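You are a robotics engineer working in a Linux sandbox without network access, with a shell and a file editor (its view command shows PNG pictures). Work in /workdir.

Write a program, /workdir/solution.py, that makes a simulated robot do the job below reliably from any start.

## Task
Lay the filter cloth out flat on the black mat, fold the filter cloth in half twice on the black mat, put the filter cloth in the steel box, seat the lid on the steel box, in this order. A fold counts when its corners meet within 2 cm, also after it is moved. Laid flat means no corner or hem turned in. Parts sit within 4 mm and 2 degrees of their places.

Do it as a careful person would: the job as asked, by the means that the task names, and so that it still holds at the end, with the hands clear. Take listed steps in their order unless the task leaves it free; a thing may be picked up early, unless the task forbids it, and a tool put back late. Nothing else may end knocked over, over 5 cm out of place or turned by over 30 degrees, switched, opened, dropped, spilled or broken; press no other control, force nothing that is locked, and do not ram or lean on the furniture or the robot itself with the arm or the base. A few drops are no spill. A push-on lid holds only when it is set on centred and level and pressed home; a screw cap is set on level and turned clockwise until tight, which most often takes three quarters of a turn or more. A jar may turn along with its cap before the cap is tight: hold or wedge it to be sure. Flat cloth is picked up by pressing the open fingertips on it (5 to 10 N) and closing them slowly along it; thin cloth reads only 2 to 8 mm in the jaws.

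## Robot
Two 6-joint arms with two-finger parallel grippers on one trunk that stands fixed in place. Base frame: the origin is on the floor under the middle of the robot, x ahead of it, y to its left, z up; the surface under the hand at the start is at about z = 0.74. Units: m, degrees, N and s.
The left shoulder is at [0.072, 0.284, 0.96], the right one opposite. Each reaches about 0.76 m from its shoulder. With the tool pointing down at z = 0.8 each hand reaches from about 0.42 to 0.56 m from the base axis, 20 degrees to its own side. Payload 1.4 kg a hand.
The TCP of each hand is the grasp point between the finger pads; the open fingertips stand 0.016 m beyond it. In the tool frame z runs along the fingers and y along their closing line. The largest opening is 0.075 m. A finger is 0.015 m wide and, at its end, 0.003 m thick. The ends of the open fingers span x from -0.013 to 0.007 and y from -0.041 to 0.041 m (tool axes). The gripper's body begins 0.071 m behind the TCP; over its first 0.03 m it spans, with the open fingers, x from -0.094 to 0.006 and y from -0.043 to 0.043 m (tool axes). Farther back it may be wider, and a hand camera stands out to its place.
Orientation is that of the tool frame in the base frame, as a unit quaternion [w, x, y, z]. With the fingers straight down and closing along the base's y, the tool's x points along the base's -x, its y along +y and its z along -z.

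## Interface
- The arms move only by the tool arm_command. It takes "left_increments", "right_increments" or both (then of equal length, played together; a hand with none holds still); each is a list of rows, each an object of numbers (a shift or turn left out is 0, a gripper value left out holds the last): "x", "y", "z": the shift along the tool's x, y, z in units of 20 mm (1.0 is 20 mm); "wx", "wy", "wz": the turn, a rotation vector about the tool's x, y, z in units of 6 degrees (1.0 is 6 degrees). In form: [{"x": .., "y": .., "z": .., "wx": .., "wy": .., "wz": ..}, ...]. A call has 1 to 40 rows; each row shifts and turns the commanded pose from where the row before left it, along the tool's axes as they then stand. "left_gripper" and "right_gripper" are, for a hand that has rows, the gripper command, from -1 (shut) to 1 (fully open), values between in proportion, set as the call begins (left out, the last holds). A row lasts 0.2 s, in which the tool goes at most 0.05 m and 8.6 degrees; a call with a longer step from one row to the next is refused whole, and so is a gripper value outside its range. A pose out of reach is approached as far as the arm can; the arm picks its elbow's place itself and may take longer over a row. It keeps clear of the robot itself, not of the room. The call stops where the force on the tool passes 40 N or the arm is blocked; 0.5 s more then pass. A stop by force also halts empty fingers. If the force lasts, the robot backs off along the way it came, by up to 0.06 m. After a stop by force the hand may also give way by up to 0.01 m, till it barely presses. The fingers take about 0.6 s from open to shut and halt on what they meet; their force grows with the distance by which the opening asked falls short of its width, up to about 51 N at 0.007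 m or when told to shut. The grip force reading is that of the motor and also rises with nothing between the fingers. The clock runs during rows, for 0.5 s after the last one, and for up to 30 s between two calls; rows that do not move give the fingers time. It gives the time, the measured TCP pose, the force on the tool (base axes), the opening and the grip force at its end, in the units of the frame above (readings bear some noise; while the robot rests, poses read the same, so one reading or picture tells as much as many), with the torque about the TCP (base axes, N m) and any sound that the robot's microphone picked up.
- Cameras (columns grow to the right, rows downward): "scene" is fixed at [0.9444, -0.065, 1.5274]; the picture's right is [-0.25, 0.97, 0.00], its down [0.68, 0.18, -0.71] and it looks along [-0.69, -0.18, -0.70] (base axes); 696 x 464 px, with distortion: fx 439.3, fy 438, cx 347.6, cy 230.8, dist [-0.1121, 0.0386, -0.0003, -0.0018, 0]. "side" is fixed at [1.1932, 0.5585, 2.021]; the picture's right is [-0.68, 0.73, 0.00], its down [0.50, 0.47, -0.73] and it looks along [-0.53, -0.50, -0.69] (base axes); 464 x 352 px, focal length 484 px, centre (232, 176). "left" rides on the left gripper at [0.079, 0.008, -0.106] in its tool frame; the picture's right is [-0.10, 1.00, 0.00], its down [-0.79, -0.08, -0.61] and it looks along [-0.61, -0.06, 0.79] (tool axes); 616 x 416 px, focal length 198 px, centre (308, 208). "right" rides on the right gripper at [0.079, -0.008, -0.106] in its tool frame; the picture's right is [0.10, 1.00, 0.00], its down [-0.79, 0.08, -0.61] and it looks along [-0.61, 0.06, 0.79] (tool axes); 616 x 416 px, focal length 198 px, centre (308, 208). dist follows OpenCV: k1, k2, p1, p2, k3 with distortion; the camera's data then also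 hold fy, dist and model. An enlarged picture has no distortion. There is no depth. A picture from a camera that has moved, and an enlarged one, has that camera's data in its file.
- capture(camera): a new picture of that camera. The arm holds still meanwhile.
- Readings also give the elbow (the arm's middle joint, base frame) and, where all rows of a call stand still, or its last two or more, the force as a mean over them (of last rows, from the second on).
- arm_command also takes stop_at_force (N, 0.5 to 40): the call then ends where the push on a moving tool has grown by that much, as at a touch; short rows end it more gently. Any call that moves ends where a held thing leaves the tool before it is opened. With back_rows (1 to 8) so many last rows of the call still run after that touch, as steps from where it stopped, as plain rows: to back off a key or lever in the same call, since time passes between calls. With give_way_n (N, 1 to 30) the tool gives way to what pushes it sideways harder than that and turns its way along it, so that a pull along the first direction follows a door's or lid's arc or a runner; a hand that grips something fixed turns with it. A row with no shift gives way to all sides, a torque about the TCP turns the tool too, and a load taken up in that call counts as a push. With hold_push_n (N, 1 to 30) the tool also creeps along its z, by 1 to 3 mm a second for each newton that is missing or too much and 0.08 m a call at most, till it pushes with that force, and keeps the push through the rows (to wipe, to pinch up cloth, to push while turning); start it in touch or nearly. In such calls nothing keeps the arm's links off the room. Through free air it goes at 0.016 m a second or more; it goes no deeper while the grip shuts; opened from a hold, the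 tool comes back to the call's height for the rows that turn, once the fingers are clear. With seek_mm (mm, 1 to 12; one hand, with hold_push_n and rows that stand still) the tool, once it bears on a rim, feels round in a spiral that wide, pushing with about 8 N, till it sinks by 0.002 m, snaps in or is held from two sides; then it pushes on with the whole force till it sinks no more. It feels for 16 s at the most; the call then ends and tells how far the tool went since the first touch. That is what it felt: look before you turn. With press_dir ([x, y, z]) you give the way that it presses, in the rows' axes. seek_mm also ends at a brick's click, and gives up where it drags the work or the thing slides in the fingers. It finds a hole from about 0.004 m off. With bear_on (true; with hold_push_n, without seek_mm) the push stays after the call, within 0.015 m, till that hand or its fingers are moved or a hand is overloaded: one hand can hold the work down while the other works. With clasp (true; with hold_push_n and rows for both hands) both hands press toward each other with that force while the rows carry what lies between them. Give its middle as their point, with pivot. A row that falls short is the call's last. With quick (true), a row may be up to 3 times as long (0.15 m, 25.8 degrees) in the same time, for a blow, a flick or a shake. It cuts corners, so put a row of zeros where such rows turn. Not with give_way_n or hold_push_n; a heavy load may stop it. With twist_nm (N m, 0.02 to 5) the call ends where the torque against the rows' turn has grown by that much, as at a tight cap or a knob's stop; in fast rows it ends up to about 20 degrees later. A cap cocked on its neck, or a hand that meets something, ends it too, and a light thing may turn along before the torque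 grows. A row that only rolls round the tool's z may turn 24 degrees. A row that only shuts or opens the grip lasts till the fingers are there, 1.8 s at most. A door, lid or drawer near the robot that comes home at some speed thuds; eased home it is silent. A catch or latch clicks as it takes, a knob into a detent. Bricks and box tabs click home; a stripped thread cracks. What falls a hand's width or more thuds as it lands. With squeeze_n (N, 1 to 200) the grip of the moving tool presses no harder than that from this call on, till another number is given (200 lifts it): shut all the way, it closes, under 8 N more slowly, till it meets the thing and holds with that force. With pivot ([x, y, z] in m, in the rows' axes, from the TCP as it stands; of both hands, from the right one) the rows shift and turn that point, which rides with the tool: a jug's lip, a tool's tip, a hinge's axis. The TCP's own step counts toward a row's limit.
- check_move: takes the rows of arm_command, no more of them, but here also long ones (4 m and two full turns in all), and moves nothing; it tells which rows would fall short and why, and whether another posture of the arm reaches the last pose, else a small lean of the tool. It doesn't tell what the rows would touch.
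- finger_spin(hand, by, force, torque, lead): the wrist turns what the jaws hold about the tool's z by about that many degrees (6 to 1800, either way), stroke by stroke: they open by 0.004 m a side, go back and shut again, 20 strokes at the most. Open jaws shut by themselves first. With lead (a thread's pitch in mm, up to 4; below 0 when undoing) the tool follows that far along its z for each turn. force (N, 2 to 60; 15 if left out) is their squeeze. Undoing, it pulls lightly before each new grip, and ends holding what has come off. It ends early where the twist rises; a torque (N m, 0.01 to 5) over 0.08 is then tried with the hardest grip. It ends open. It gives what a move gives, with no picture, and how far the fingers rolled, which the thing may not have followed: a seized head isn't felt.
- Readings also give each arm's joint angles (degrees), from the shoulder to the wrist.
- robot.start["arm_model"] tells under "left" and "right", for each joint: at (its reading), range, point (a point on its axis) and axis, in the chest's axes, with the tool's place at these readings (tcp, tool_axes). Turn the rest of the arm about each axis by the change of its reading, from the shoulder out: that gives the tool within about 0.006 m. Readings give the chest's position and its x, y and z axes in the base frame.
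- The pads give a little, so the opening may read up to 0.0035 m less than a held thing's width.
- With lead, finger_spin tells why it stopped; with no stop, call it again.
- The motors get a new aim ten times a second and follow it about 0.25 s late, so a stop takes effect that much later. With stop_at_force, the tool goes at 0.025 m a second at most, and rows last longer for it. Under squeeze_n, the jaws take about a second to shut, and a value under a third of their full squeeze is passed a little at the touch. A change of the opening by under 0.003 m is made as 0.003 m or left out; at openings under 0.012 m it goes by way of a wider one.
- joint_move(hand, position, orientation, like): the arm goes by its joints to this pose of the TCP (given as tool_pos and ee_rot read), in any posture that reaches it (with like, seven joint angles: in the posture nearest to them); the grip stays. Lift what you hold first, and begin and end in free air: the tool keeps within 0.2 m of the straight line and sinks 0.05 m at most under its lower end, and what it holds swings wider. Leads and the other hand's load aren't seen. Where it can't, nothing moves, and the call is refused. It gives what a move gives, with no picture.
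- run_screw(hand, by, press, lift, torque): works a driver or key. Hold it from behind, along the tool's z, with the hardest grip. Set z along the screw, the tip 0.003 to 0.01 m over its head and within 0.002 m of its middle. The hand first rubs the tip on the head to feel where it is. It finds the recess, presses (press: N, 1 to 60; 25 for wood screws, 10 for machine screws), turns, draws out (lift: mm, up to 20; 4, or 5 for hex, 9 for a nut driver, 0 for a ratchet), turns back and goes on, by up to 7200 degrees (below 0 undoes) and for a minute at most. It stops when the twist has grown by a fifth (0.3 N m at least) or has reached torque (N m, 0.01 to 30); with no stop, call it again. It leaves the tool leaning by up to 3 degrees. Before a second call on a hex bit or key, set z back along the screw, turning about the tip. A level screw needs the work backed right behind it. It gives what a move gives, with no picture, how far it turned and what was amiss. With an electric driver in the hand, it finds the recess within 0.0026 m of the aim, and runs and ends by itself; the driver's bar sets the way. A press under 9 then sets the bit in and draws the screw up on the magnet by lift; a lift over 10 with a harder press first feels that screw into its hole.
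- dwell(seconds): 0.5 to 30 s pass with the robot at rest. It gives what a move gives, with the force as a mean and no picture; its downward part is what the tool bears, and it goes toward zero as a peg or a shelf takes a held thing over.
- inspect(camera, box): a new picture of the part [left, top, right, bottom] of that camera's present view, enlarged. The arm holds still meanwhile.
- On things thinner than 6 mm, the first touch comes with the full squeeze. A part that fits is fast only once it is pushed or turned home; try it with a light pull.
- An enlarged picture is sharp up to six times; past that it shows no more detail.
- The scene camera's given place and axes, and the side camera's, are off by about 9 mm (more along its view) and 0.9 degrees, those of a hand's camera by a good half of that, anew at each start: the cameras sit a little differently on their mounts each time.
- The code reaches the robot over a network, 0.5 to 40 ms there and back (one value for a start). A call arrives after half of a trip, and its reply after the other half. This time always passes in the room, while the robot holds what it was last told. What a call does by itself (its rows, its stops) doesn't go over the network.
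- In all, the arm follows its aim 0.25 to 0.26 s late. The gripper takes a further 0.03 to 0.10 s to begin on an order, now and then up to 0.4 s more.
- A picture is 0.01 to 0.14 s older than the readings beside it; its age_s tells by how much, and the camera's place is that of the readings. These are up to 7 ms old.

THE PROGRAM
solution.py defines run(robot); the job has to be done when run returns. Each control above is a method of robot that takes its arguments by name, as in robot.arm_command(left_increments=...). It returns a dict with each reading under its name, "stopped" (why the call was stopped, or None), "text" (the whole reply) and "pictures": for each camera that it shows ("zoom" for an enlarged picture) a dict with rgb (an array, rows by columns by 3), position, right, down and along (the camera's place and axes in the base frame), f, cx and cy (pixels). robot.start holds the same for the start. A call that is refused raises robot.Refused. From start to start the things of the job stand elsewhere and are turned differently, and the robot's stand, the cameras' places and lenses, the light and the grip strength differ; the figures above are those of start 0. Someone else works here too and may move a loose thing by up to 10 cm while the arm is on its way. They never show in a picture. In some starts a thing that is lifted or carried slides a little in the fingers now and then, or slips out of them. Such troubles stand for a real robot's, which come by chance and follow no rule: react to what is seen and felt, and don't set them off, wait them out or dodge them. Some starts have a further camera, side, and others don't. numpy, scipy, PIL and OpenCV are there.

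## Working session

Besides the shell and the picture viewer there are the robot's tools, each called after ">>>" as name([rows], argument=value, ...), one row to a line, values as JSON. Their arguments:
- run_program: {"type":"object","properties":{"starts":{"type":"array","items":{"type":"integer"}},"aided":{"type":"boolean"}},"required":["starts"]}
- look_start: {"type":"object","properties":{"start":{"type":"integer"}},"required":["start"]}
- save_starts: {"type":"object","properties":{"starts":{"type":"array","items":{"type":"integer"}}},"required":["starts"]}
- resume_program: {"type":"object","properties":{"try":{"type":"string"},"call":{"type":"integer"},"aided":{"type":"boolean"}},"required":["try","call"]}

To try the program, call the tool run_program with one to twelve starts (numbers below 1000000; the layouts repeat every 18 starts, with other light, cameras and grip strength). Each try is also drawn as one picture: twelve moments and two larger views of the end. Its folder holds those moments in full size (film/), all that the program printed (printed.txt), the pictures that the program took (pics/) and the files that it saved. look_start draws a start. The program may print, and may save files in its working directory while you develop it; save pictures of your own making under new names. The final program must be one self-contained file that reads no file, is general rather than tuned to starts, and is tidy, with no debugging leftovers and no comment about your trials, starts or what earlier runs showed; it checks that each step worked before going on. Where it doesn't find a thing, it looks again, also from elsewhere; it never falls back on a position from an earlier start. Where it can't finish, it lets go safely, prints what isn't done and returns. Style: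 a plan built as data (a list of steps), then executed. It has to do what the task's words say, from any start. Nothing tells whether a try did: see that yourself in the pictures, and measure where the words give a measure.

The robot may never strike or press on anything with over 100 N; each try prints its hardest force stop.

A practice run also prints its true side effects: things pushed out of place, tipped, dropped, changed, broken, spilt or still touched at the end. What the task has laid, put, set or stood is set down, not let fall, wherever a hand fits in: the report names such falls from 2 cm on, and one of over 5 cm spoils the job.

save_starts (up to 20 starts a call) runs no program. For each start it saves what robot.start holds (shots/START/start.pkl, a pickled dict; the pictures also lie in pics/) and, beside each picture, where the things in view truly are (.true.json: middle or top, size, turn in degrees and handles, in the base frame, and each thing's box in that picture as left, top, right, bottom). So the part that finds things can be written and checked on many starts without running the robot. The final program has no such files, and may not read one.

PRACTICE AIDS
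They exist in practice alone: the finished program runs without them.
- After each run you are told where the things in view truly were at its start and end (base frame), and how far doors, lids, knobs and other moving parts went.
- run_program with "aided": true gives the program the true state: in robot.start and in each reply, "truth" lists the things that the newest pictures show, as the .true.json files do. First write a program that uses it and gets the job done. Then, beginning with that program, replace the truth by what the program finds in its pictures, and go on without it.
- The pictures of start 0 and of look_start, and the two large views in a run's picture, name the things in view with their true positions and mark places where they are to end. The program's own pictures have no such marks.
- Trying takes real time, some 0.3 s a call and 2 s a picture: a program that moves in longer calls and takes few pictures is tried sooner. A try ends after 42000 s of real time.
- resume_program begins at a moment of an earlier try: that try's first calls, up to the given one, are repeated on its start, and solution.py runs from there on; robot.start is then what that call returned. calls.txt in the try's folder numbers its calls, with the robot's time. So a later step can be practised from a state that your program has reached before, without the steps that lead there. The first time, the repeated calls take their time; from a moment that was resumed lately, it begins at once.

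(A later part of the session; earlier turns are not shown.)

```bash
cd /workdir; cat src/g_cloth_hands.py
```

```text
# ---------------------------------------------------------------- handling the cloth

CLOTH_SIDE = 0.318
LAYER = 0.002
SCOOP_OPENINGS = {1: 0.034, 2: 0.04, 4: 0.05}
SCOOP_STEPS = {1: 0.0013, 2: 0.0024, 4: 0.0055}
SCOOP_LEADS = {1: 0.0, 2: 0.008, 4: 0.009}
SCOOP_MARGIN = 0.006
SCOOP_DEPTH = 0.02
JAW_SPEED = 0.026
PRESS_FORCE = 2.0
HOVER = 0.09
HOLDING = 0.0011
DOUBLED = 0.00205
ELBOW_SPARE = rad(37)


def side_of(hand):
    return 1 if hand.name == 'left' else -1


def upright(hand, tip, facing=None, tilt=0.0):
    """Joint angles for this place with the fingers pointing down as nearly as they can, facing so or as now."""
    way = hand.outward(tip)
    roll = np.clip(hand.q[5] if facing is None else facing - way, JOINT_LOW[5], JOINT_HIGH[5])
    guess = np.r_[hand.joints(tip, grip_axes(way, tilt))[:5], roll]
    return hand.reach(tip, grip_axes(way + roll, tilt, way), guess, np.r_[left_of(direction(way)), 0])


def watch_pose(hand, xy):
    """A pose high by the shoulder from which the hand's camera sees this place clear of the fingers."""
    way, far = hand.outward(xy), norm(xy - hand.foot[:2])
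    tilt = np.clip(np.arctan2(far - 0.13, 0.45) - rad(8), rad(12), rad(45))
    return upright(hand, at(hand.foot[:2] + 0.24 * direction(way), 0.33), way, tilt)


def park_pose(hand):
    """A pose off to the arm's own side, out of the other's way and of the cameras' view."""
    way = hand.outward((0, 0)) / 4 + side_of(hand) * rad(55)
    return upright(hand, at(hand.foot[:2] + 0.27 * direction(way), 0.3), way, rad(20))


def tipped(toward, angle):
    """The turn that tips this level direction downward."""
    return turn(np.r_[left_of(toward), 0] * angle)


class Scoop:
    """A grasp in which one finger holds the cloth down and the other sweeps a corner over the mat up against it."""

    press, aims, narrowest, slide, across = 3.0, 2, 0.014, 0.85, 0.0

    def __init__(self, hand, xy, bisector, layers, swing, side, least_tilt):
        self.hand, self.bisector, self.layers, self.least_tilt = hand, bisector, layers, least_tilt
        self.opening, self.step, self.lead = SCOOP_OPENINGS[layers], SCOOP_STEPS[layers], SCOOP_LEADS[layers]
        self.swing = swing
        self.inward = direction(heading(bisector) + self.across + swing)
        self.facing = hand.outward(xy) + wrap(heading(self.inward) + side * np.pi / 2 - hand.outward(xy))
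        self.aim_at(xy)

    def aim_at(self, xy):
        """Take this as the place to be grasped, and tilt the fingers until the arm has room to spare there."""
        hand, self.xy = self.hand, xy
        for self.tilt in np.arange(self.least_tilt, rad(49), rad(2)):
            self.place()
            self.axes = grip_axes(self.facing, self.tilt)
            self.q = hand.joints(at(self.middle), self.leaning(0))
            lifted = hand.joints(at(self.pinch, 0.015), self.leaning(1))
            self.possible = hand.can_take(self.q) and joint_room(lifted) > rad(2)
            if self.possible and min(self.q[2], lifted[2]) > ELBOW_SPARE:
                break
        fingers = hand.fingers(self.q, self.opening)
        self.possible = self.possible and all(thing.gaps(fingers).min() > 0.004 for thing in hand.obstacles.values())
        self.balls = hand.balls(self.q)
        self.cost = (self.tilt / rad(30)) ** 2 + (self.swing / rad(25)) ** 2

    def place(self):
        """Set where the open fingers come down, and where they meet."""
        heel = min(self.tilt / rad(12), 1) * 0.005 * direction(self.facing)
        self.middle = (self.xy + heel + self.inward * (self.opening / 2 - SCOOP_MARGIN)
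                       + self.opening / 2 * (self.bisector - self.inward * (self.inward @ self.bisector)))
        self.pinch = self.middle + self.opening / 2 * self.inward

    def leaning(self, shut):
        """Axes that keep the outer finger on the mat and the inner one on the cloth when the jaws are so far shut."""
        return tipped(self.inward, -self.step / max((1 - shut) * self.opening, self.narrowest)) @ self.axes

    def pose(self, height, xy=None, shut=0.0):
        drop = self.step * min((1 - shut) * self.opening / self.narrowest, 1)
        tip = at(self.middle if xy is None else xy, height + 0.005 * np.sin(self.tilt) + drop / 2)
        return self.hand.reach(tip, self.leaning(shut), self.q, self.axes[:, 1])

    def sighted(self, view, within):
        """Where a view from close by shows the place to be taken; None if it is not there."""
        outline = cloth_outline([view])
        if not len(outline.points):
            return None
        corners = [corner.xy for corner in outline.corners if corner.inward @ self.bisector > 0.3]
        places = sorted(corners, key=lambda xy: norm(xy - self.xy)) + [outline.points[outline.nearest(self.xy)]]
        return next((xy for xy in places if norm(xy - self.xy) < within), None)

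    def aimed(self, view, within):
        xy = self.sighted(view, within)
        if xy is not None:
            self.aim_at(xy)
        return xy is not None

    def miss(self):
        return self.hand.tip[:2] - self.middle

    def amiss(self, rig):
        return not -0.007 < self.miss() @ self.inward < 0.004 or norm(self.miss()) > 0.008

    def sweeping(self, shares):
        """Joint aims with which the sticking joints slide the fingers to their meeting place, as the jaws shut so far."""
        hand, start = self.hand, self.hand.tip[:2]
        path = np.array([self.pose(-0.003, start + shut * (self.pinch - start), shut) for shut in shares])
        moves, usual = path[-1] - path[0], stiction(hand.q)
        ways = np.where(np.abs(moves) > rad(0.5), np.sign(moves), np.sign(hand.aim - hand.q))
        pull = hand.bearing(np.r_[self.inward, 0])
        pull = pull * self.lead / norm(hand.pose(hand.q + pull)[0] - hand.tip)
        hand.goal, hand.load = path[-1], hand.load + pull
        return list(path + hand.load + ways * usual * np.where(ways * hand.load < 0, self.slide, 1))

    def lifting(self, stops):
        """Joint angles for stops that are so far inward of the pinch, so high, and point so far toward the cloth."""
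        route = [self.hand.q]
        for inward, height, lean in stops:
            route.append(self.hand.reach(at(self.pinch + inward * self.bisector, height),
                                         tipped(self.bisector, -rad(lean)) @ self.axes, route[-1], self.axes[:, 0]))
        return route[1:]

    def hem(self, toward):
        """The heading of the corner's hem that runs more nearly that way."""
        angle = wrap(heading(toward) - heading(self.bisector))
        return heading(toward) - angle + np.copysign(np.pi / 4, angle)

    def carrying(self, hem, yaw, over, bend):
        """Axes that keep a line of this heading level, the cloth yawed, turned over about it and bent at the tips."""
        body = left_of(direction(hem)) * np.sign(left_of(direction(hem)) @ self.bisector)
        return about_z(yaw) @ tipped(body, over) @ tipped(self.inward, bend - np.pi / 2) @ self.axes


class EdgeScoop(Scoop):
    """A scoop of a place on the cloth's edge, the bisector standing square to it."""

    def sighted(self, view, within):
        outline = cloth_outline([view])
        xy = outline.crossing(self.xy, self.bisector) if len(outline.points) else None
        return xy if xy is not None and norm(xy - self.xy) < within else None


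class Pinch(Scoop):
    """A grasp in which both fingers press on the cloth, either side of the bisector, and gather it up."""

    press, aims, across, inset = 7.0, 1, np.pi / 2, 0.05

    def place(self):
        self.middle = self.pinch = self.xy + self.inset * self.bisector
        self.step = 0.0


class LinePinch(Pinch, EdgeScoop):
    """A pinch at the end of a printed line."""

    aims, inset = 4, 0.018

    def amiss(self, rig):
        """Whether the fingertips, where they have come down, are off the edge or off the line between them."""
        across, tip = left_of(self.bisector), self.hand.tip
        line = printed_line([rig.glance(self.hand)], tip[:2], self.bisector, (0.0, 0.02), tip[2] - MAT_Z, 0.009)
        note('   line', self.hand.name[0], None if line is None else np.array([(line - self.xy) @ across, (tip[:2] - line) @ across]))
        if line is not None:
            self.xy = self.xy + ((line - self.xy) @ across) * across
            self.place()
        return not -0.007 < self.miss() @ self.bisector < 0.004 or abs(self.miss() @ across) > 0.0015


def scoop_options(hand, corner, layers=1, tilts=(0,), swings=(0, 15, -15, 30, -30), kind=Scoop):
    """The scoops of this corner that the hand can make, the easiest first."""
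    options = [kind(hand, corner.xy, corner.inward, layers, rad(swing), side, rad(tilt))
               for swing in swings for side in (1, -1) for tilt in tilts]
    return sorted((scoop for scoop in options if scoop.possible), key=lambda scoop: scoop.cost)


def touch_down(rig, scoops):
    """Set the open fingertips on their places, again where they miss."""
    rig.line({s.hand: [s.pose(0.024)] for s in scoops}, rows=3)
    astray, leads = scoops, dict.fromkeys(scoops, 0.0)
    for left in reversed(range(scoops[0].aims)):
        rig.line({s.hand: [s.pose(0.009, s.middle + leads[s])] for s in astray}, rows=2)
        rig.line({s.hand: [s.pose(-0.003, s.middle + leads[s])] for s in astray}, speed=0.03,
                 loads={s.hand: s.hand.bearing(-s.press * UP) for s in astray})
        note(' miss', *[np.array([s.miss() @ s.bisector, s.miss() @ left_of(s.bisector)]) for s in astray])
        astray = [s for s in astray if s.amiss(rig)]
        if not left or not astray:
            break
        leads = {s: leads[s] - 0.7 * s.miss() for s in astray}
        rig.line({s.hand: [s.pose(0.02, s.middle + leads[s])] for s in astray}, rows=2)


def sweep(rig, scoops):
    """Shut the jaws slowly while each hand follows the place where its fingers are to meet."""
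    closed = JAW_SPEED * ROW_TIME * np.arange(max(s.opening for s in scoops) / JAW_SPEED / ROW_TIME + 2)
    aims = {s.hand: s.sweeping(np.minimum(closed / s.opening, 1)) for s in scoops}
    rig.command({hand: list(np.linspace(hand.aim, path[0], 3)[1:]) for hand, path in aims.items()})
    stage_scoop('ready', scoops)
    rig.command({hand: path[1:] for hand, path in aims.items()}, **rig.set_jaws(dict.fromkeys(aims, 0.0)), squeeze_n=30)
    if max(hand.width for hand in aims) > 0.006:
        rig.rest(0.5)
    note('  swept', *[f'w{s.hand.width * 1e4:.0f} lag {(s.pinch - s.hand.tip[:2]) @ s.inward * 1e3:.0f} z{(s.hand.tip[2] - MAT_Z) * 1e3:.1f}' for s in scoops])
    stage_scoop('shut', scoops)
    for scoop in scoops:
        scoop.pinch = scoop.hand.tip[:2]
    rig.line({s.hand: [s.pose(0.016, s.pinch, 1)] for s in scoops}, speed=0.1)


def take(rig, scoops, within=0.025):
    """Look closely, set the open fingers down and sweep the cloth up; whether all hands hold it."""
    idle = {hand: park_pose(hand) for hand in rig.hands if all(s.hand is not hand for s in scoops) and hand.opening}
    for tried, steeper in enumerate((1.0, 1.4, 0.5)):
        if not rig.travel({s.hand: s.pose(HOVER) for s in scoops} | idle, openings={s.hand: s.opening for s in scoops}):
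            return False
        idle = {}
        for scoop in scoops:
            scoop.step *= steeper
            stage_variant(scoop, tried)
            if not scoop.aimed(rig.look(scoop.hand.name), within + 0.01 * tried):
                note('aim failed')
                return False
        touch_down(rig, scoops)
        note(*[f'press {s.hand.name[0]} {(s.xy * 1e3).round()} in {np.degrees(heading(s.inward)):.0f} face {np.degrees(s.facing):.0f} tilt {np.degrees(s.tilt):.0f} z{(s.hand.tip[2] - MAT_Z) * 1e3:.0f} off {s.miss() @ s.bisector * 1e3:.0f},{s.miss() @ left_of(s.bisector) * 1e3:.0f} F{s.hand.force[2]:.0f} step {s.step * 1e3:.1f} |' for s in scoops])
        stage_scoop('down', scoops)
        sweep(rig, scoops)
        stage_scoop('held', scoops)
        scoops = [s for s in scoops if s.hand.width < HOLDING]
        if not scoops:
            return True
        rig.line({s.hand: [s.pose(0.008, s.xy + SCOOP_DEPTH * s.bisector, 1)] for s in scoops}, speed=0.05)
        let_go(rig, [scoop.hand for scoop in scoops])
    return False


def left_behind(rig, scoop):
    """Whether a layer still lies on the mat where the corner was, now that the hand has lifted it off."""
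    view = rig.glance(scoop.hand)
    along, aside = (part.reshape(-1, 1) for part in np.meshgrid(np.arange(0.008, 0.036, 0.002), np.linspace(-0.8, 0.8, 9)))
    spots = scoop.xy + along * (scoop.bisector + aside * left_of(scoop.bisector))
    pixels = view.project(np.c_[spots, np.full(len(spots), MAT_Z)])
    seen = view.inside(pixels) & (view.sample(np.float32(view.clear_of_gripper()), pixels) > 0.5)
    share = view.sample(np.float32(cloth_pixels(view)), pixels) @ seen / max(seen.sum(), 20)
    return stage_left(scoop, share, seen.mean(), share > 0.2)


def lay_back(rig, scoops):
    """Put scooped corners back where they lay."""
    rig.line({s.hand: [s.pose(0.035, s.pinch, 1), s.pose(0.01, s.xy + SCOOP_DEPTH * s.bisector, 1)] for s in scoops}, speed=0.1)
    let_go(rig, [scoop.hand for scoop in scoops])


def let_go(rig, hands, opening=0.018):
    """Open the fingers a little and draw them back off the cloth."""
    rig.grip(dict.fromkeys(hands, opening), rows=2)
    routes = {}
    for hand in hands:
        tip, axes = hand.pose()
        routes[hand] = [hand.reach(tip - back * axes[:, 2] + up * UP, axes, hand.q)
                        for back, up in ((0.024, 0.006), (0.04, 0.03))]
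    rig.line(routes, speed=0.12)


def pinch_anywhere(rig, outline):
    """Pinch the cloth up where it is deepest and a hand gets at it; that hand, or None."""
    depth = cv2.distanceTransform(np.uint8(outline.mask), cv2.DIST_L2, 3)[::12, ::12]
    cells = np.argwhere(depth > 8)
    for xy in TABLE_GRID.place(12 * cells[np.argsort(-depth[tuple(cells.T)])])[:80]:
        hand = min(rig.hands, key=lambda hand: norm(xy - hand.foot[:2]))
        low, high = (upright(hand, at(xy, height), hand.outward(xy)) for height in (0.002, 0.12))
        clear = all(thing.gaps(hand.fingers(low, 0.04)).min() > 0.006 for thing in rig.obstacles.values())
        if clear and not rig.obstacles['lid'].outside(xy) < 0 and norm(hand.pose(low)[0] - at(xy)) < 0.006:
            rig.travel({hand: high, rig.other(hand): park_pose(rig.other(hand))}, openings={hand: 0.04})
            rig.line({hand: [upright(hand, at(xy, 0.03))]}, speed=0.12)
            rig.line({hand: [low]}, speed=0.03, loads={hand: hand.bearing(-PRESS_FORCE * UP, low)})
            rig.grip({hand: 0.0}, rows=9, squeeze_n=30)
            rig.line({hand: [high]}, speed=0.12)
            return hand if hand.width > HOLDING else None
    return None


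def put_down(rig):
    """Lower whatever the hands still hold to just over the mat, and let it go."""
    for hand in rig.hands:
        if hand.opening == 0 and hand.width > HOLDING and hand.tip[2] > MAT_Z + 0.04:
            side = side_of(hand)
            place = np.clip(hand.tip[:2] * [1, side], [-0.12, 0.08], [0.05, 0.14]) * [1, side]
            rig.line({hand: [upright(hand, at(place, 0.015))]}, speed=0.15)
        if hand.opening == 0:
            let_go(rig, [hand], 0.03)
```

```bash
cd /workdir; cat src/f_cloth_vision.py src/i_box.py src/y_job.py src/z_run.py; cat dev/x20.py
```

```text
# ---------------------------------------------------------------- seeing the cloth

TABLE_GRID = Grid((-0.30, -0.47), (0.37, 0.50), 0.001)


def disc(radius):
    return cv2.getStructuringElement(cv2.MORPH_ELLIPSE, (2 * radius + 1,) * 2)


def largest_patch(mask):
    """The outline of the mask's largest patch as (row, column) cells, and the patch with its holes filled."""
    outlines = cv2.findContours(np.uint8(mask), cv2.RETR_EXTERNAL, cv2.CHAIN_APPROX_NONE)[0]
    filled = np.zeros(mask.shape, np.uint8)
    if not outlines:
        return np.zeros((0, 2)), filled > 0
    outline = max(outlines, key=cv2.contourArea)
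    return outline[:, 0, ::-1], cv2.drawContours(filled, [outline], 0, 1, -1) > 0


def table_pixels(view):
    """Where the view shows the table top or what lies on it."""
    rows, columns = view.rgb.shape[:2]
    pixels = np.stack(np.meshgrid(np.arange(2, columns, 4), np.arange(2, rows, 4)), -1)
    xy = view.on_plane(pixels)[..., :2]
    on_table = (xy @ SIDE_NORMALS[:, :2].T < TABLE_SIDES + [-0.005, 0.03, 0.03, 0]).all(-1)
    return cv2.resize(np.uint8(on_table), (columns, rows), interpolation=cv2.INTER_NEAREST) > 0


def cloth_pixels(view):
    """Where the view shows the cloth: bright, and of a hue that no blend of wood and grey has."""
    logs = np.log(cv2.GaussianBlur(view.rgb.astype(np.float32), (0, 0), 2.0) + 4)
    tint = logs[..., :2] - logs[..., 1:] - view.white
    hue, light = tint[..., 1] - 1.47 * tint[..., 0], view.logs[..., 1]
    usable = table_pixels(view) & (view.rgb[..., 2] < 246)
    plain = usable & (hue < 0.055)
    if plain.sum() > 2000:
        hue = hue - np.median(hue[plain])
    hued = usable & (hue > 0.045) & (tint[..., 1] > 0.08) & ((view.rgb[..., 0] < 248) | (tint[..., 1] < 0.25))
    sure = cv2.erode(np.uint8(hued), disc(4)) > 0
    if sure.sum() < 30:
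        return np.zeros(light.shape, bool)
    level = np.percentile(light[sure], 60)
    dark = plain & (light < level - 0.5) & view.grey() & ~view.hidden
    floor = np.median(light[dark]) + 0.2 if dark.sum() > 2000 else level - 0.7
    core = cv2.morphologyEx(np.uint8(hued & (light > floor)), cv2.MORPH_OPEN, disc(2))
    rim = ((cv2.dilate(core, disc(3)) > 0) & (light > np.maximum(cv2.dilate(light, disc(3)) - 0.42, floor))
           & (view.tint()[..., 0] < 0.14) & (tint[..., 1] > 0.09))
    mask = np.uint8(rim | (cv2.erode(core, disc(3)) > 0))
    return cv2.medianBlur(cv2.morphologyEx(mask, cv2.MORPH_CLOSE, disc(2)), 3) > 0


class Outline:
    """The cloth's outline on the mat's plane, as points a millimetre apart, counter-clockwise."""

    def __init__(self, mask):
        cells, self.mask = largest_patch(mask)
        self.area = self.mask.sum() * TABLE_GRID.step ** 2
        self.points = np.zeros((0, 2))
        if self.area > 5e-4:
            xy = gaussian_filter1d(TABLE_GRID.place(cells), 1.0, axis=0, mode='wrap')
            xy = xy if cv2.contourArea(np.float32(xy), True) > 0 else xy[::-1]
            along = np.r_[0, np.cumsum(norm(np.diff(xy, axis=0), axis=1))]
            self.points = np.stack([np.interp(np.arange(0, along[-1], 0.001), along, c) for c in xy.T], 1)
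            self.middle = TABLE_GRID.place(np.argwhere(self.mask).mean(0))

    def peaks(self, arm, widest):
        """Where the outline, taken at this scale, turns left most sharply."""
        if len(self.points) < 4 * arm:
            return []
        ahead, behind = (unit(np.roll(self.points, -k, 0) - self.points) for k in (arm, -arm))
        angles = np.arctan2((left_of(ahead) * behind).sum(1), (ahead * behind).sum(1)) % (2 * np.pi)
        return np.flatnonzero((angles == minimum_filter1d(angles, arm, mode='wrap')) & (angles < widest))

    def square_corner(self, index):
        """The corner that the sides round this point of the outline would make, were its tip not turned."""
        rough = Corner(np.roll(self.points, -index, 0), 36, 80, 0.03)
        return Corner(np.roll(self.points, -self.nearest(self.crossing(rough.xy, rough.inward)), 0), 27, 70, 0.02)

    @cached_property
    def corners(self):
        """The pointed places of the outline, and the square corners whose tips stand up or are turned in."""
        pointed = [Corner(np.roll(self.points, -k, 0), 4, 32, 0.001) for k in self.peaks(22, rad(135))]
        cropped = [self.square_corner(k) for k in self.peaks(55, rad(122))]
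        corners = []
        for corner in sorted(pointed + [c for c in cropped if c.doubt < 7 and c.blunt > 0.003], key=lambda c: c.doubt):
            if all(norm(corner.xy - other.xy) > 0.03 for other in corners):
                corners.append(corner)
        return corners

    def nearest(self, xy):
        return int(norm(self.points - xy, axis=1).argmin())

    def crossing(self, xy, along):
        """The place nearest to xy where the outline crosses the line through it."""
        aside = np.abs((self.points - xy) @ left_of(along))
        return self.points[(norm(self.points - xy, axis=1) + 10 * aside).argmin()]

    def bulge(self, start, end, skip=0.0):
        """How far the outline strays from the straight line between two of its places, the shorter way round."""
        first, last = sorted((self.nearest(start), self.nearest(end)))
        arc = min(self.points[first:last + 1], np.vstack([self.points[last:], self.points[:first + 1]]), key=len)
        middle = np.minimum(norm(arc - start, axis=1), norm(arc - end, axis=1)) >= skip
        return np.abs((arc[middle] - start) @ left_of(unit(end - start))).max(initial=0)

    def quad(self, ahead):
        """The outline's corners near-left, far-left, far-right and near-right, taking it for a rectangle."""
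        if len(self.points) < 300:
            raise Failed('the cloth is not in view')
        ahead = direction(heading(ahead) + wrap(rad(cv2.minAreaRect(np.float32(self.points))[2]) - heading(ahead), np.pi / 2))
        return [self.square_corner((self.points @ (a * ahead + b * left_of(ahead))).argmax())
                for a, b in ((-1, 1), (1, 1), (1, -1), (-1, -1))]


class Corner:
    """A corner of an outline that starts there: where its sides meet, how much of its tip is missing, how sure it is."""

    def __init__(self, points, first, last, missing):
        sides, anchors, wobble = [], [], 0
        for stretch in (points[first:last], points[-first:-last:-1]):
            anchor, way = stretch.mean(0), np.linalg.svd(stretch - stretch.mean(0))[2][0]
            wobble = max(wobble, np.abs((stretch - anchor) @ left_of(way)).max())
            sides.append(way * np.sign(way @ (stretch[-1] - stretch[0])))
            anchors.append(anchor)
        steps = np.linalg.lstsq(np.transpose([sides[0], -sides[1]]), anchors[1] - anchors[0], rcond=None)[0]
        crossing = anchors[0] + steps[0] * sides[0]
        self.inward = unit(sides[0] + sides[1])
        self.blunt = max(((np.vstack([points[:last], points[-last:]]) - crossing) @ self.inward).min(), 0)
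        self.xy = crossing if self.blunt < missing + 0.003 else points[0]
        self.angle = np.arccos(np.clip(sides[0] @ sides[1], -1, 1))
        self.doubt = (((self.angle - np.pi / 2) / rad(12)) ** 2 + (max(self.blunt - missing, 0) / 0.0015) ** 2
                      + (wobble / 0.0015) ** 2 + missing / 0.01)


def cloth_outline(views):
    """The outline of what some view shows as cloth and no view shows as bare."""
    cloth, bare = False, False
    for view in views:
        pixels, light = cloth_pixels(view), view.logs[..., 1]
        pale = ~pixels & ~view.wood() & (light > (np.median(light[pixels]) - 0.3 if pixels.any() else np.inf))
        unknown = view.hidden | (cv2.dilate(cv2.erode(np.uint8(pale), disc(2)), disc(4)) > 0)
        shown = np.uint8(TABLE_GRID.draw(view, pixels, MAT_Z + 0.001) > 0.5)
        filled = largest_patch(cv2.morphologyEx(shown, cv2.MORPH_CLOSE, disc(9)))[1]
        cloth, bare = cloth | filled, bare | (TABLE_GRID.draw(view, ~unknown, MAT_Z + 0.001) > 0.9) & ~filled
    return Outline(cv2.morphologyEx(np.uint8(cloth & ~bare), cv2.MORPH_OPEN, disc(1)))


def printed_line(views, xy, along, stretch, height, reach):
    """The point abreast of xy on the line that is printed along this stretch from it; None if none shows."""
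    across = np.arange(-reach - 0.006, reach + 0.006, 0.0005)
    spots = xy + np.linspace(*stretch, 17)[:, None, None] * along + across[:, None] * left_of(along)
    offsets = []
    for view in views:
        pixels = view.project(np.dstack([spots, np.full(spots.shape[:2], MAT_Z + height)]))
        if view.inside(pixels).all() and not view.sample(np.uint8(view.hidden), pixels).any():
            blue = gaussian_filter1d(view.sample(view.logs[..., 2] - view.logs[..., 0], pixels).mean(0), 2)
            dip = np.minimum(blue[:-24], blue[24:]) - blue[12:-12]
            offsets += [across[12 + dip.argmax()]] if dip.max() > 0.012 else []
    return xy + np.median(offsets) * left_of(along) if offsets else None


# ---------------------------------------------------------------- into the box

BOX_LIFTING = ((0.008, 0.03, 5), (0.03, 0.06, 10))
BOX_HANGING = ((0.1, 0.14, 30), (0.16, 0.235, 40), (0.16, 0.27, 20))
BOX_TRAILING = ((0.165, 0.27), (0.15, 0.2), (0.07, 0.135), (0.02, 0.07), (0, 0.025))


def box_cloth(job):
    """Scoop up the four loose corners together, hang the cloth by them, and trail it along the box's diagonal."""
    rig, box, hand = job.rig, job.box, job.rig.right
    corner = job.cloth.quad(job.site.ahead)[0 if job.hem_side > 0 else 3]
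    options = [scoop for scoop in scoop_options(hand, corner, 4, (0,), (0,)) if direction(scoop.facing) @ job.site.ahead > 0]
    for scoop in options:
        scoop.step *= STEEPER[job.tries[box_cloth] % 3]
    if not options or not take(rig, options[:1], 0.02):
        raise Failed('the folded cloth cannot be taken')
    scoop = options[0]
    if not rig.line({hand: scoop.lifting(BOX_LIFTING)}, speed=0.1) or left_behind(rig, scoop):
        lay_back(rig, [scoop])
        raise Failed('a layer was left behind')
    yaw = wrap(box.yaw + np.pi / 4 - heading(scoop.bisector), np.pi / 2)
    way = -direction(heading(scoop.bisector) + yaw)
    route = scoop.lifting(BOX_HANGING)
    for back, height in BOX_TRAILING:
        route.append(hand.reach(at(stage_target(box, scoop) + (0.085 - back) * way, height),
                                tipped(way, rad(20)) @ about_z(yaw) @ scoop.axes, route[-1], np.r_[left_of(way), 0]))
    for part in (slice(0, 4), slice(4, None)):
        if not rig.line({hand: route[part]}, speed=0.14) or hand.width < HOLDING:
            raise Failed('the cloth was lost on the way')
        stage_fold(part.start, [scoop])
    let_go(rig, [hand], 0.022)


def boxed(job):
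    """Whether the cloth shows in the box's opening, and nowhere outside it."""
    grid = Grid(job.box.middle - 0.2, job.box.middle + 0.2, 0.002)
    beyond = job.box.outside(grid.xy)
    shown = [grid.draw(view, cloth_pixels(view) & ~view.hidden, MAT_Z + BOX_RIM) > 0.5 for view in job.views]
    inside, outside = ([(cloth & part).sum() * grid.step ** 2 for cloth in shown] for part in (beyond < 0, beyond > 0.005))
    note('boxed', np.array(inside) * 10, np.array(outside) * 10)
    return max(inside) > 0.008 and sorted(outside)[-2] < 0.0004


# ---------------------------------------------------------------- the job

TIME_LIMIT = 1800
MAT_FOCUS, STEEL_FOCUS = np.array([-0.02, 0.04]), np.array([0.05, -0.3])
VANTAGES = np.array([[0.0, -0.12], [0.05, -0.3], [0.2, -0.2], [-0.1, -0.35]])


class Job:
    """The robot, and the things as they were last seen."""

    def __init__(self, rig):
        self.rig, self.site, self.tries = rig, choose_site(rig), Counter()
        self.cloth = self.box = self.lid = self.carried = None
        self.views, self.shunned, self.tucked, self.straightened = [], [], [], []
        self.lays = self.misses = self.hem_side = 0

    def track(self, views):
        """Follow the lid and the box in these views, search for them where they have moved, and keep clear of them."""
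        lid, box = self.lid, self.box
        self.lid = lid = lid and lid.half and fit_lid(views, lid) or find_lid(views) or lid
        if lid and lid.height < BOX_RIM:
            self.box = box = box and fit_box(hide(views, lid), box) or find_box(views, lid) or box
        if lid and box:
            self.rig.obstacles.update(box=Square(box.middle, box.yaw, BOX_HALF + 0.0015, BOX_RIM),
                                      lid=Square(lid.middle, lid.yaw, LID_HALF, lid.height),
                                      knob=Square(lid.middle, 0.0, KNOB_RADIUS, lid.height + KNOB_TOP))
            stage_things(self)

    def look(self, focus):
        """Stand back, and see the things with all cameras, closely round the focus."""
        rig = self.rig
        rig.travel({hand: watch_pose(hand, focus) for hand in rig.hands})
        hands = [rig.look(hand.name) for hand in rig.hands]
        steel = rig.fixed_views([at(STEEL_FOCUS)], 0.28)
        self.views = hands + (steel if focus is STEEL_FOCUS else rig.fixed_views([at(focus)], 0.25))
        self.cloth = cloth_outline(self.views)
        stage(f'area {self.cloth.area:.4f}')
        self.track(steel + hands)


def steel_found(job):
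    return job.box is not None and job.lid is not None


def find_steel(job):
    """Look closely for the box and the lid, each time from elsewhere."""
    rig, place = job.rig, VANTAGES[job.tries[find_steel] % len(VANTAGES)]
    rig.travel({hand: watch_pose(hand, place) for hand in rig.hands})
    job.track(rig.close_views(rig.hands, [at(STEEL_FOCUS)], 0.28))


Step = namedtuple('Step', 'name act check focus tries fall_back')
PLAN = (
    Step('find the box and the lid', find_steel, steel_found, np.array([-0.06, 0.2]), 5, 0),
    Step('make room for the cloth', park_lid, lid_aside, np.array([-0.06, 0.2]), 4, 0),
    Step('spread the cloth out', spread_cloth, lies_open, MAT_FOCUS, 40, 0),
    Step('lay its corners flat', straighten_tip, lies_flat, MAT_FOCUS, 24, 1),
    Step('fold the cloth in half', fold_once, folded_once, MAT_FOCUS, 10, 2),
    Step('fold the cloth in half again', fold_again, folded_twice, MAT_FOCUS, 12, 3),
    Step('put the cloth in the box', box_cloth, boxed, STEEL_FOCUS, 10, 4),
    Step('seat the lid on the box', seat_lid, seated, STEEL_FOCUS, 8, 0),
)


def free_hands(job):
    """Set down whatever the hands still hold."""
    rig, carried, job.carried = job.rig, job.carried, None
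    if carried and carried.hand.opening == 0 and carried.held():
        with suppress(Failed):
            carried.set_down(rig, parking_place(job))
    if carried and carried.hand.opening == 0:
        leave_knob(rig)
    put_down(rig)


def execute(job, plan):
    """Try each step until its check holds, going back where earlier work has come undone; the steps left."""
    done = 0
    while done < len(plan):
        step = plan[done]
        if step.check(job):
            done += 1
        elif step.fall_back and not plan[done - 1].check(job):
            done -= step.fall_back
        elif job.tries[step.act] >= step.tries or job.rig.time > TIME_LIMIT:
            break
        else:
            job.tries[step.act] += 1
            note('####', step.name, job.tries[step.act])
            focus = step.focus
            try:
                step.act(job)
            except (Failed, job.rig.robot.Refused) as trouble:
                print(f'{step.name}: {trouble}')
                focus = MAT_FOCUS if step.fall_back else focus
            free_hands(job)
            job.look(focus)
    return plan[done:]


def run(robot):
    left = PLAN
    try:
        rig = Rig(robot, start_survey(robot))
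        learn_arms(rig)
        left = execute(Job(rig), PLAN)
    except (Failed, robot.Refused) as trouble:
        print(trouble)
    print('Not done: ' + '; '.join(step.name for step in left) if left else 'Done.')
VIRTUAL=[False]
def stage_variant(s,tried):
    if s.layers==4 and not tried: vary(s,step=(.004,.0055,.007),opening=(.048,.056),lead=(.006,.012))
def stage_left(s,share,seen,verdict):
    n=SPY[0].n; C=corners_now(); t=s.hand.tip-[0,0,MAT_Z]; k=np.argsort(norm(C-t,axis=1))[:s.layers]
    missed=bool((C[k][:,2]<.025).any()); note('   LEFT',f'pic{n} share {share:.2f} seen {seen:.2f} missed {missed} tool',(C[k]-t)@s.hand.pose()[1],'z',C[k][:,2])
    return missed
def stage_target(box,s): return s.xy+.111*s.bisector if VIRTUAL[0] else box.middle
def box_trial(job):
    VIRTUAL[0]=job.rig.time<290; box_cloth(job)
    if VIRTUAL[0]: raise Failed('virtual')
plain_look=Job.look
def zoom_look(job,focus):
    plain_look(job,focus); rig=job.rig
    if job.tries[fold_once] and job.cloth.area>.012 and job.cloth.area<.058 and job.lays==0:
        Q=job.cloth.quad(job.site.ahead); ks=((0,1) if job.hem_side>0 else (3,2))[:1+(job.cloth.area>.04)]
        for k in ks:
            n=SPY[0].n+1; [rig.zoom(v,[at(Q[k].xy+.02*Q[k].inward)],.055) for v in job.views[:2]]; rig.fixed_views([at(Q[k].xy+.02*Q[k].inward)],.055); note('   zooms',n,Q[k].xy)
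Job.look=zoom_look
def fold_first(job):
    job.lays=0; fold_once(job)
def experiment(spy,rig,resumed):
    global TIME_LIMIT,fold_once
    TIME_LIMIT=420; n=layout(spy); RNG[0]=np.random.default_rng(2000+n); learn_arms(rig)
    first=fold_once
    def fold_once(job): job.lays=0; first(job)
    plan=[s._replace(act={first:fold_once,box_cloth:box_trial}.get(s.act,s.act)) for s in PLAN]
    note('LEFT UNDONE',[s.name for s in execute(Job(rig),plan)])
```

```bash
cd /workdir; cat dev/an60.py; python3 dev/an60.py $(ls runs|grep ^033 | grep -v start22) 2>&1 | cut -c1-220 | head -120
```

```text
# corner history in layer order (bottom..top), frame: out along the loose corner's diagonal, lateral (toward robot), z
import sys,re,numpy as np
np.set_printoptions(linewidth=220)
for run in sys.argv[1:]:
    rows=[]; tag=''
    for l in open(f'/workdir/runs/{run}/notes.txt'):
        if '####' in l: tag=l.split('#### ')[1].strip(); continue
        m=re.search(r'(== area|snap \w+).*?(\[\[.*?\]\])',l)
        if m: rows.append((tag,m[1],np.array(eval(m[2]),float),l.split(']')[0][1:]))
    print('##',run); order=None
    for i,(tag,kind,C,n) in enumerate(rows):
        if tag.startswith('fold the cloth in half ') and 'again' not in tag and kind=='== area':
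            F=rows[i-1][2]; side=np.sign(C[:,1].mean()-np.mean(F[:,1])); near=F[:,0]<F[:,0].mean(); bottom=(F[:,1]-F[:,1].mean())*side>0
            try: order=[int(np.flatnonzero((near==a)&(bottom==b))[0]) for a,b in((1,0),(1,1),(0,1),(0,0))]
            except IndexError: order=None; continue
            print('  flat z',F[order,2].astype(int),'own',order,'side',side,' F1 (ahead,out,z) near top-bottom',((C[order[1]]-C[order[0]])*[1,side,1]).astype(int),'far',((C[order[2]]-C[order[3]])*[1,side,1]).astype(int))
        elif order and (tag.startswith('fold the cloth in half again') or tag.startswith('put')):
            P=C[order]; u=np.array([-1,side])/2**.5; v=np.array([-1,-side])/2**.5; Q=P[:,:2]-P[:,:2].mean(0)
            D=max(np.linalg.norm(a-b) for a in P for b in P); Dxy=max(np.linalg.norm((a-b)[:2]) for a in P for b in P)
            print(f'  {n:9}',{'f':'F2 ','p':'BOX'}[tag[0]],f'{kind:9}','out',(Q@u).round().astype(int),'lat',(Q@v).round().astype(int),'z',P[:,2].astype(int),f'D {D:.0f} xy {Dxy:.0f}')
## 033_start19
  flat z [10  1  1  4] own [1, 2, 3, 0] side 1.0  F1 (ahead,out,z) near top-bottom [1 7 3] far [ 0 -3  2]
  175 198s  F2  snap end  out [ 13  15 -13 -14] lat [  4 -10   5   1] z [ 1  5 18 16] D 34 xy 31
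  184 206s  F2  == area   out [ 4  6 -4 -5] lat [ 7 -6  2 -4] z [ 1  2 14  9] D 18 xy 14
  205 226s  BOX snap 0    out [-9  0  5  4] lat [  5 -10   8  -2] z [264 274 280 282] D 23 xy 18
  209 229s  BOX snap 4    out [-4  0  4  0] lat [  6 -10   7  -4] z [25 35 45 44] D 22 xy 17
  218 237s  BOX == area   out [-15   3   7   5] lat [  4 -10   7  -1] z [ 1  3 12 13] D 25 xy 23
  flat z [ 9  1 11  1] own [1, 0, 3, 2] side 1.0  F1 (ahead,out,z) near top-bottom [-14  14   0] far [-14   7   7]
## 033_start20
## 033_start23
## 033_start25
  flat z [ 8  1  8 -1] own [3, 0, 1, 2] side -1.0  F1 (ahead,out,z) near top-bottom [-7  5  2] far [-9 12  6]
  242 282s  F2  snap end  out [  7  11  -7 -11] lat [ 3  1 -9  5] z [ 5  7 30 24] D 31 xy 23
  251 290s  F2  == area   out [ 3  8 -1 -9] lat [ 3  1 -9  6] z [ 3  6 14  8] D 19 xy 18
  272 312s  BOX snap 0    out [0 0 0 0] lat [ 5  1 -8  3] z [278 279 277 283] D 13 xy 13
  276 316s  BOX snap 4    out [ 0  0  0 -1] lat [ 5  1 -8  3] z [36 37 35 40] D 13 xy 13
  285 323s  BOX == area   out [-4  6 -2 -1] lat [  7  -2 -10   5] z [1 1 2 9] D 17 xy 17
  312 349s  BOX == area   out [-11   2  -1  10] lat [ 4  0 -8  4] z [ 1  1  1 12] D 25 xy 22
  339 376s  BOX == area   out [-20  -4   7  16] lat [ 4 -6 -6  9] z [ 1  1  1 12] D 38 xy 36
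  366 402s  BOX == area   out [-23  -6   8  21] lat [ 6 -8 -2  4] z [ 1  1  1 12] D 45 xy 44
  393 429s  BOX == area   out [-24 -10  12  22] lat [10 -7  1 -4] z [ 1  1  1 16] D 50 xy 47
## 033_start27
  flat z [8 5 9 8] own [3, 0, 1, 2] side -1.0  F1 (ahead,out,z) near top-bottom [-16  16   3] far [-12   7   6]
  342 399s  F2  snap end  out [  0  22 -10 -12] lat [  9   8 -16  -2] z [ 1  5 32 23] D 49 xy 40
  352 412s  F2  == area   out [-7 14  1 -7] lat [  5   3 -10   2] z [ 1  5 12 13] D 23 xy 21
  380 439s  BOX == area   out [-27   0  13  14] lat [ 5  4 -7 -3] z [ 1  1  3 10] D 43 xy 42
## 033_start28
  flat z [14 11  1  1] own [3, 2, 1, 0] side -1.0  F1 (ahead,out,z) near top-bottom [ 3  0 15] far [-5 -1  2]
  347 407s  F2  snap end  out [ 21  16 -16 -22] lat [-1 -4 -5 10] z [ 1 17 23 21] D 49 xy 44
  356 415s  F2  == area   out [ 11   8  -8 -11] lat [ 2 -2 -4  3] z [ 1 15 14 19] D 29 xy 23
  380 443s  BOX snap 0    out [-3  5 -2  1] lat [ 5 -4  0  0] z [270 290 277 286] D 23 xy 12
  384 446s  BOX snap 4    out [-1  4 -3  0] lat [ 5 -4 -1 -1] z [23 43 29 39] D 23 xy 10
  391 454s  BOX == area   out [-2 13 -9 -3] lat [ 4  1 -3 -2] z [ 3 17 12 20] D 23 xy 22
## 033_start30
  flat z [5 5 1 1] own [0, 3, 2, 1] side -1.0  F1 (ahead,out,z) near top-bottom [7 3 8] far [ 9 -3 -1]
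  283 334s  F2  snap end  out [ 9  5 -6 -9] lat [ 4 -5  7 -6] z [ 1  4 21 18] D 27 xy 21
  292 347s  F2  == area   out [ 2  0  7 -9] lat [ 8 -2  3 -9] z [1 4 6 7] D 21 xy 21
  319 373s  BOX == area   out [-8 -7 14  1] lat [ 10   1   1 -12] z [1 1 3 9] D 25 xy 24
  346 398s  BOX == area   out [-19 -19  22  15] lat [ 13   1   2 -16] z [ 1  1  3 12] D 46 xy 44
  388 441s  BOX == area   out [-20 -20  23  17] lat [ 13   2   1 -16] z [1 1 1 8] D 48 xy 47
## 033_start31
  flat z [4 1 3 1] own [1, 0, 3, 2] side 1.0  F1 (ahead,out,z) near top-bottom [ 5  8 -1] far [-3 -9 -7]
  301 346s  F2  snap end  out [ 11  13 -10 -14] lat [ 9 -5  0 -3] z [ 7  3 22 19] D 31 xy 28
  310 354s  F2  == area   out [ 2  4 -4 -3] lat [ 8 -5  0 -4] z [ 6  3 12 13] D 15 xy 14
  331 376s  BOX snap 0    out [-1 -2 -1  3] lat [ 9 -5 -1 -3] z [275 271 276 290] D 20 xy 14
  335 379s  BOX snap 4    out [ 0 -2  0  2] lat [ 9 -5 -1 -3] z [35 31 37 50] D 19 xy 14
  342 386s  BOX == area   out [-2  2  0  0] lat [ 11   3  -1 -12] z [11 13 13 18] D 24 xy 23
## 033_start32
  flat z [2 1 9 1] own [2, 3, 0, 1] side 1.0  F1 (ahead,out,z) near top-bottom [10 11 -2] far [5 4 9]
  384 449s  F2  snap end  out [  8   6  -3 -11] lat [12 -5 -5 -2] z [ 4  2 27 20] D 30 xy 23
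  393 461s  F2  == area   out [-1 -3  7 -4] lat [15 -2 -6 -7] z [4 1 1 7] D 22 xy 22
## 033_start33
  flat z [8 6 7 1] own [1, 0, 3, 2] side 1.0  F1 (ahead,out,z) near top-bottom [-12  20   3] far [ 0 -4 13]
  193 230s  F2  == area   out [ 105  118 -106 -118] lat [ 115   99 -109 -105] z [ 1  9 15  1] D 313 xy 313
  231 262s  F2  == area   out [ 104  117 -109 -112] lat [ 115  100 -103 -112] z [ 1  9 17 10] D 313 xy 313
  263 287s  F2  snap end  out [  5  18  -7 -16] lat [11 -5 -2 -3] z [ 1  9 39 32] D 42 xy 33
  272 299s  F2  == area   out [-5 10  0 -5] lat [  6 -11   5   1] z [ 1  5  8 12] D 22 xy 22
  293 323s  BOX snap 0    out [-3  2  1  1] lat [  8 -11  10  -7] z [265 282 270 286] D 26 xy 22
  297 327s  BOX snap 4    out [-2  1  2 -1] lat [  8 -12  10  -6] z [28 45 33 49] D 26 xy 22
  304 334s  BOX == area   out [ 4  3 -4 -3] lat [  6 -10  10  -5] z [25 39 32 40] D 23 xy 22
## 033_start35
  flat z [1 2 9 1] own [3, 2, 1, 0] side -1.0  F1 (ahead,out,z) near top-bottom [3 3 1] far [ -6 -10  10]
  263 312s  F2  snap end  out [ 12  11  -9 -15] lat [ 0 -9  8  1] z [ 1  2 22 16] D 34 xy 28
  272 320s  F2  == area   out [ 4  4  0 -7] lat [ 1 -7  6  0] z [1 2 7 8] D 15 xy 13
  293 344s  BOX snap 0    out [-2 -2  2  2] lat [ 3 -7  3  2] z [263 266 276 280] D 17 xy 11
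  297 347s  BOX snap 4    out [-1 -1  2  0] lat [ 2 -7  2  2] z [25 28 38 42] D 17 xy 10
  304 355s  BOX == area   out [-14   6   8  -1] lat [ 6 -5  1 -1] z [ 3  6  6 13] D 23 xy 23
```

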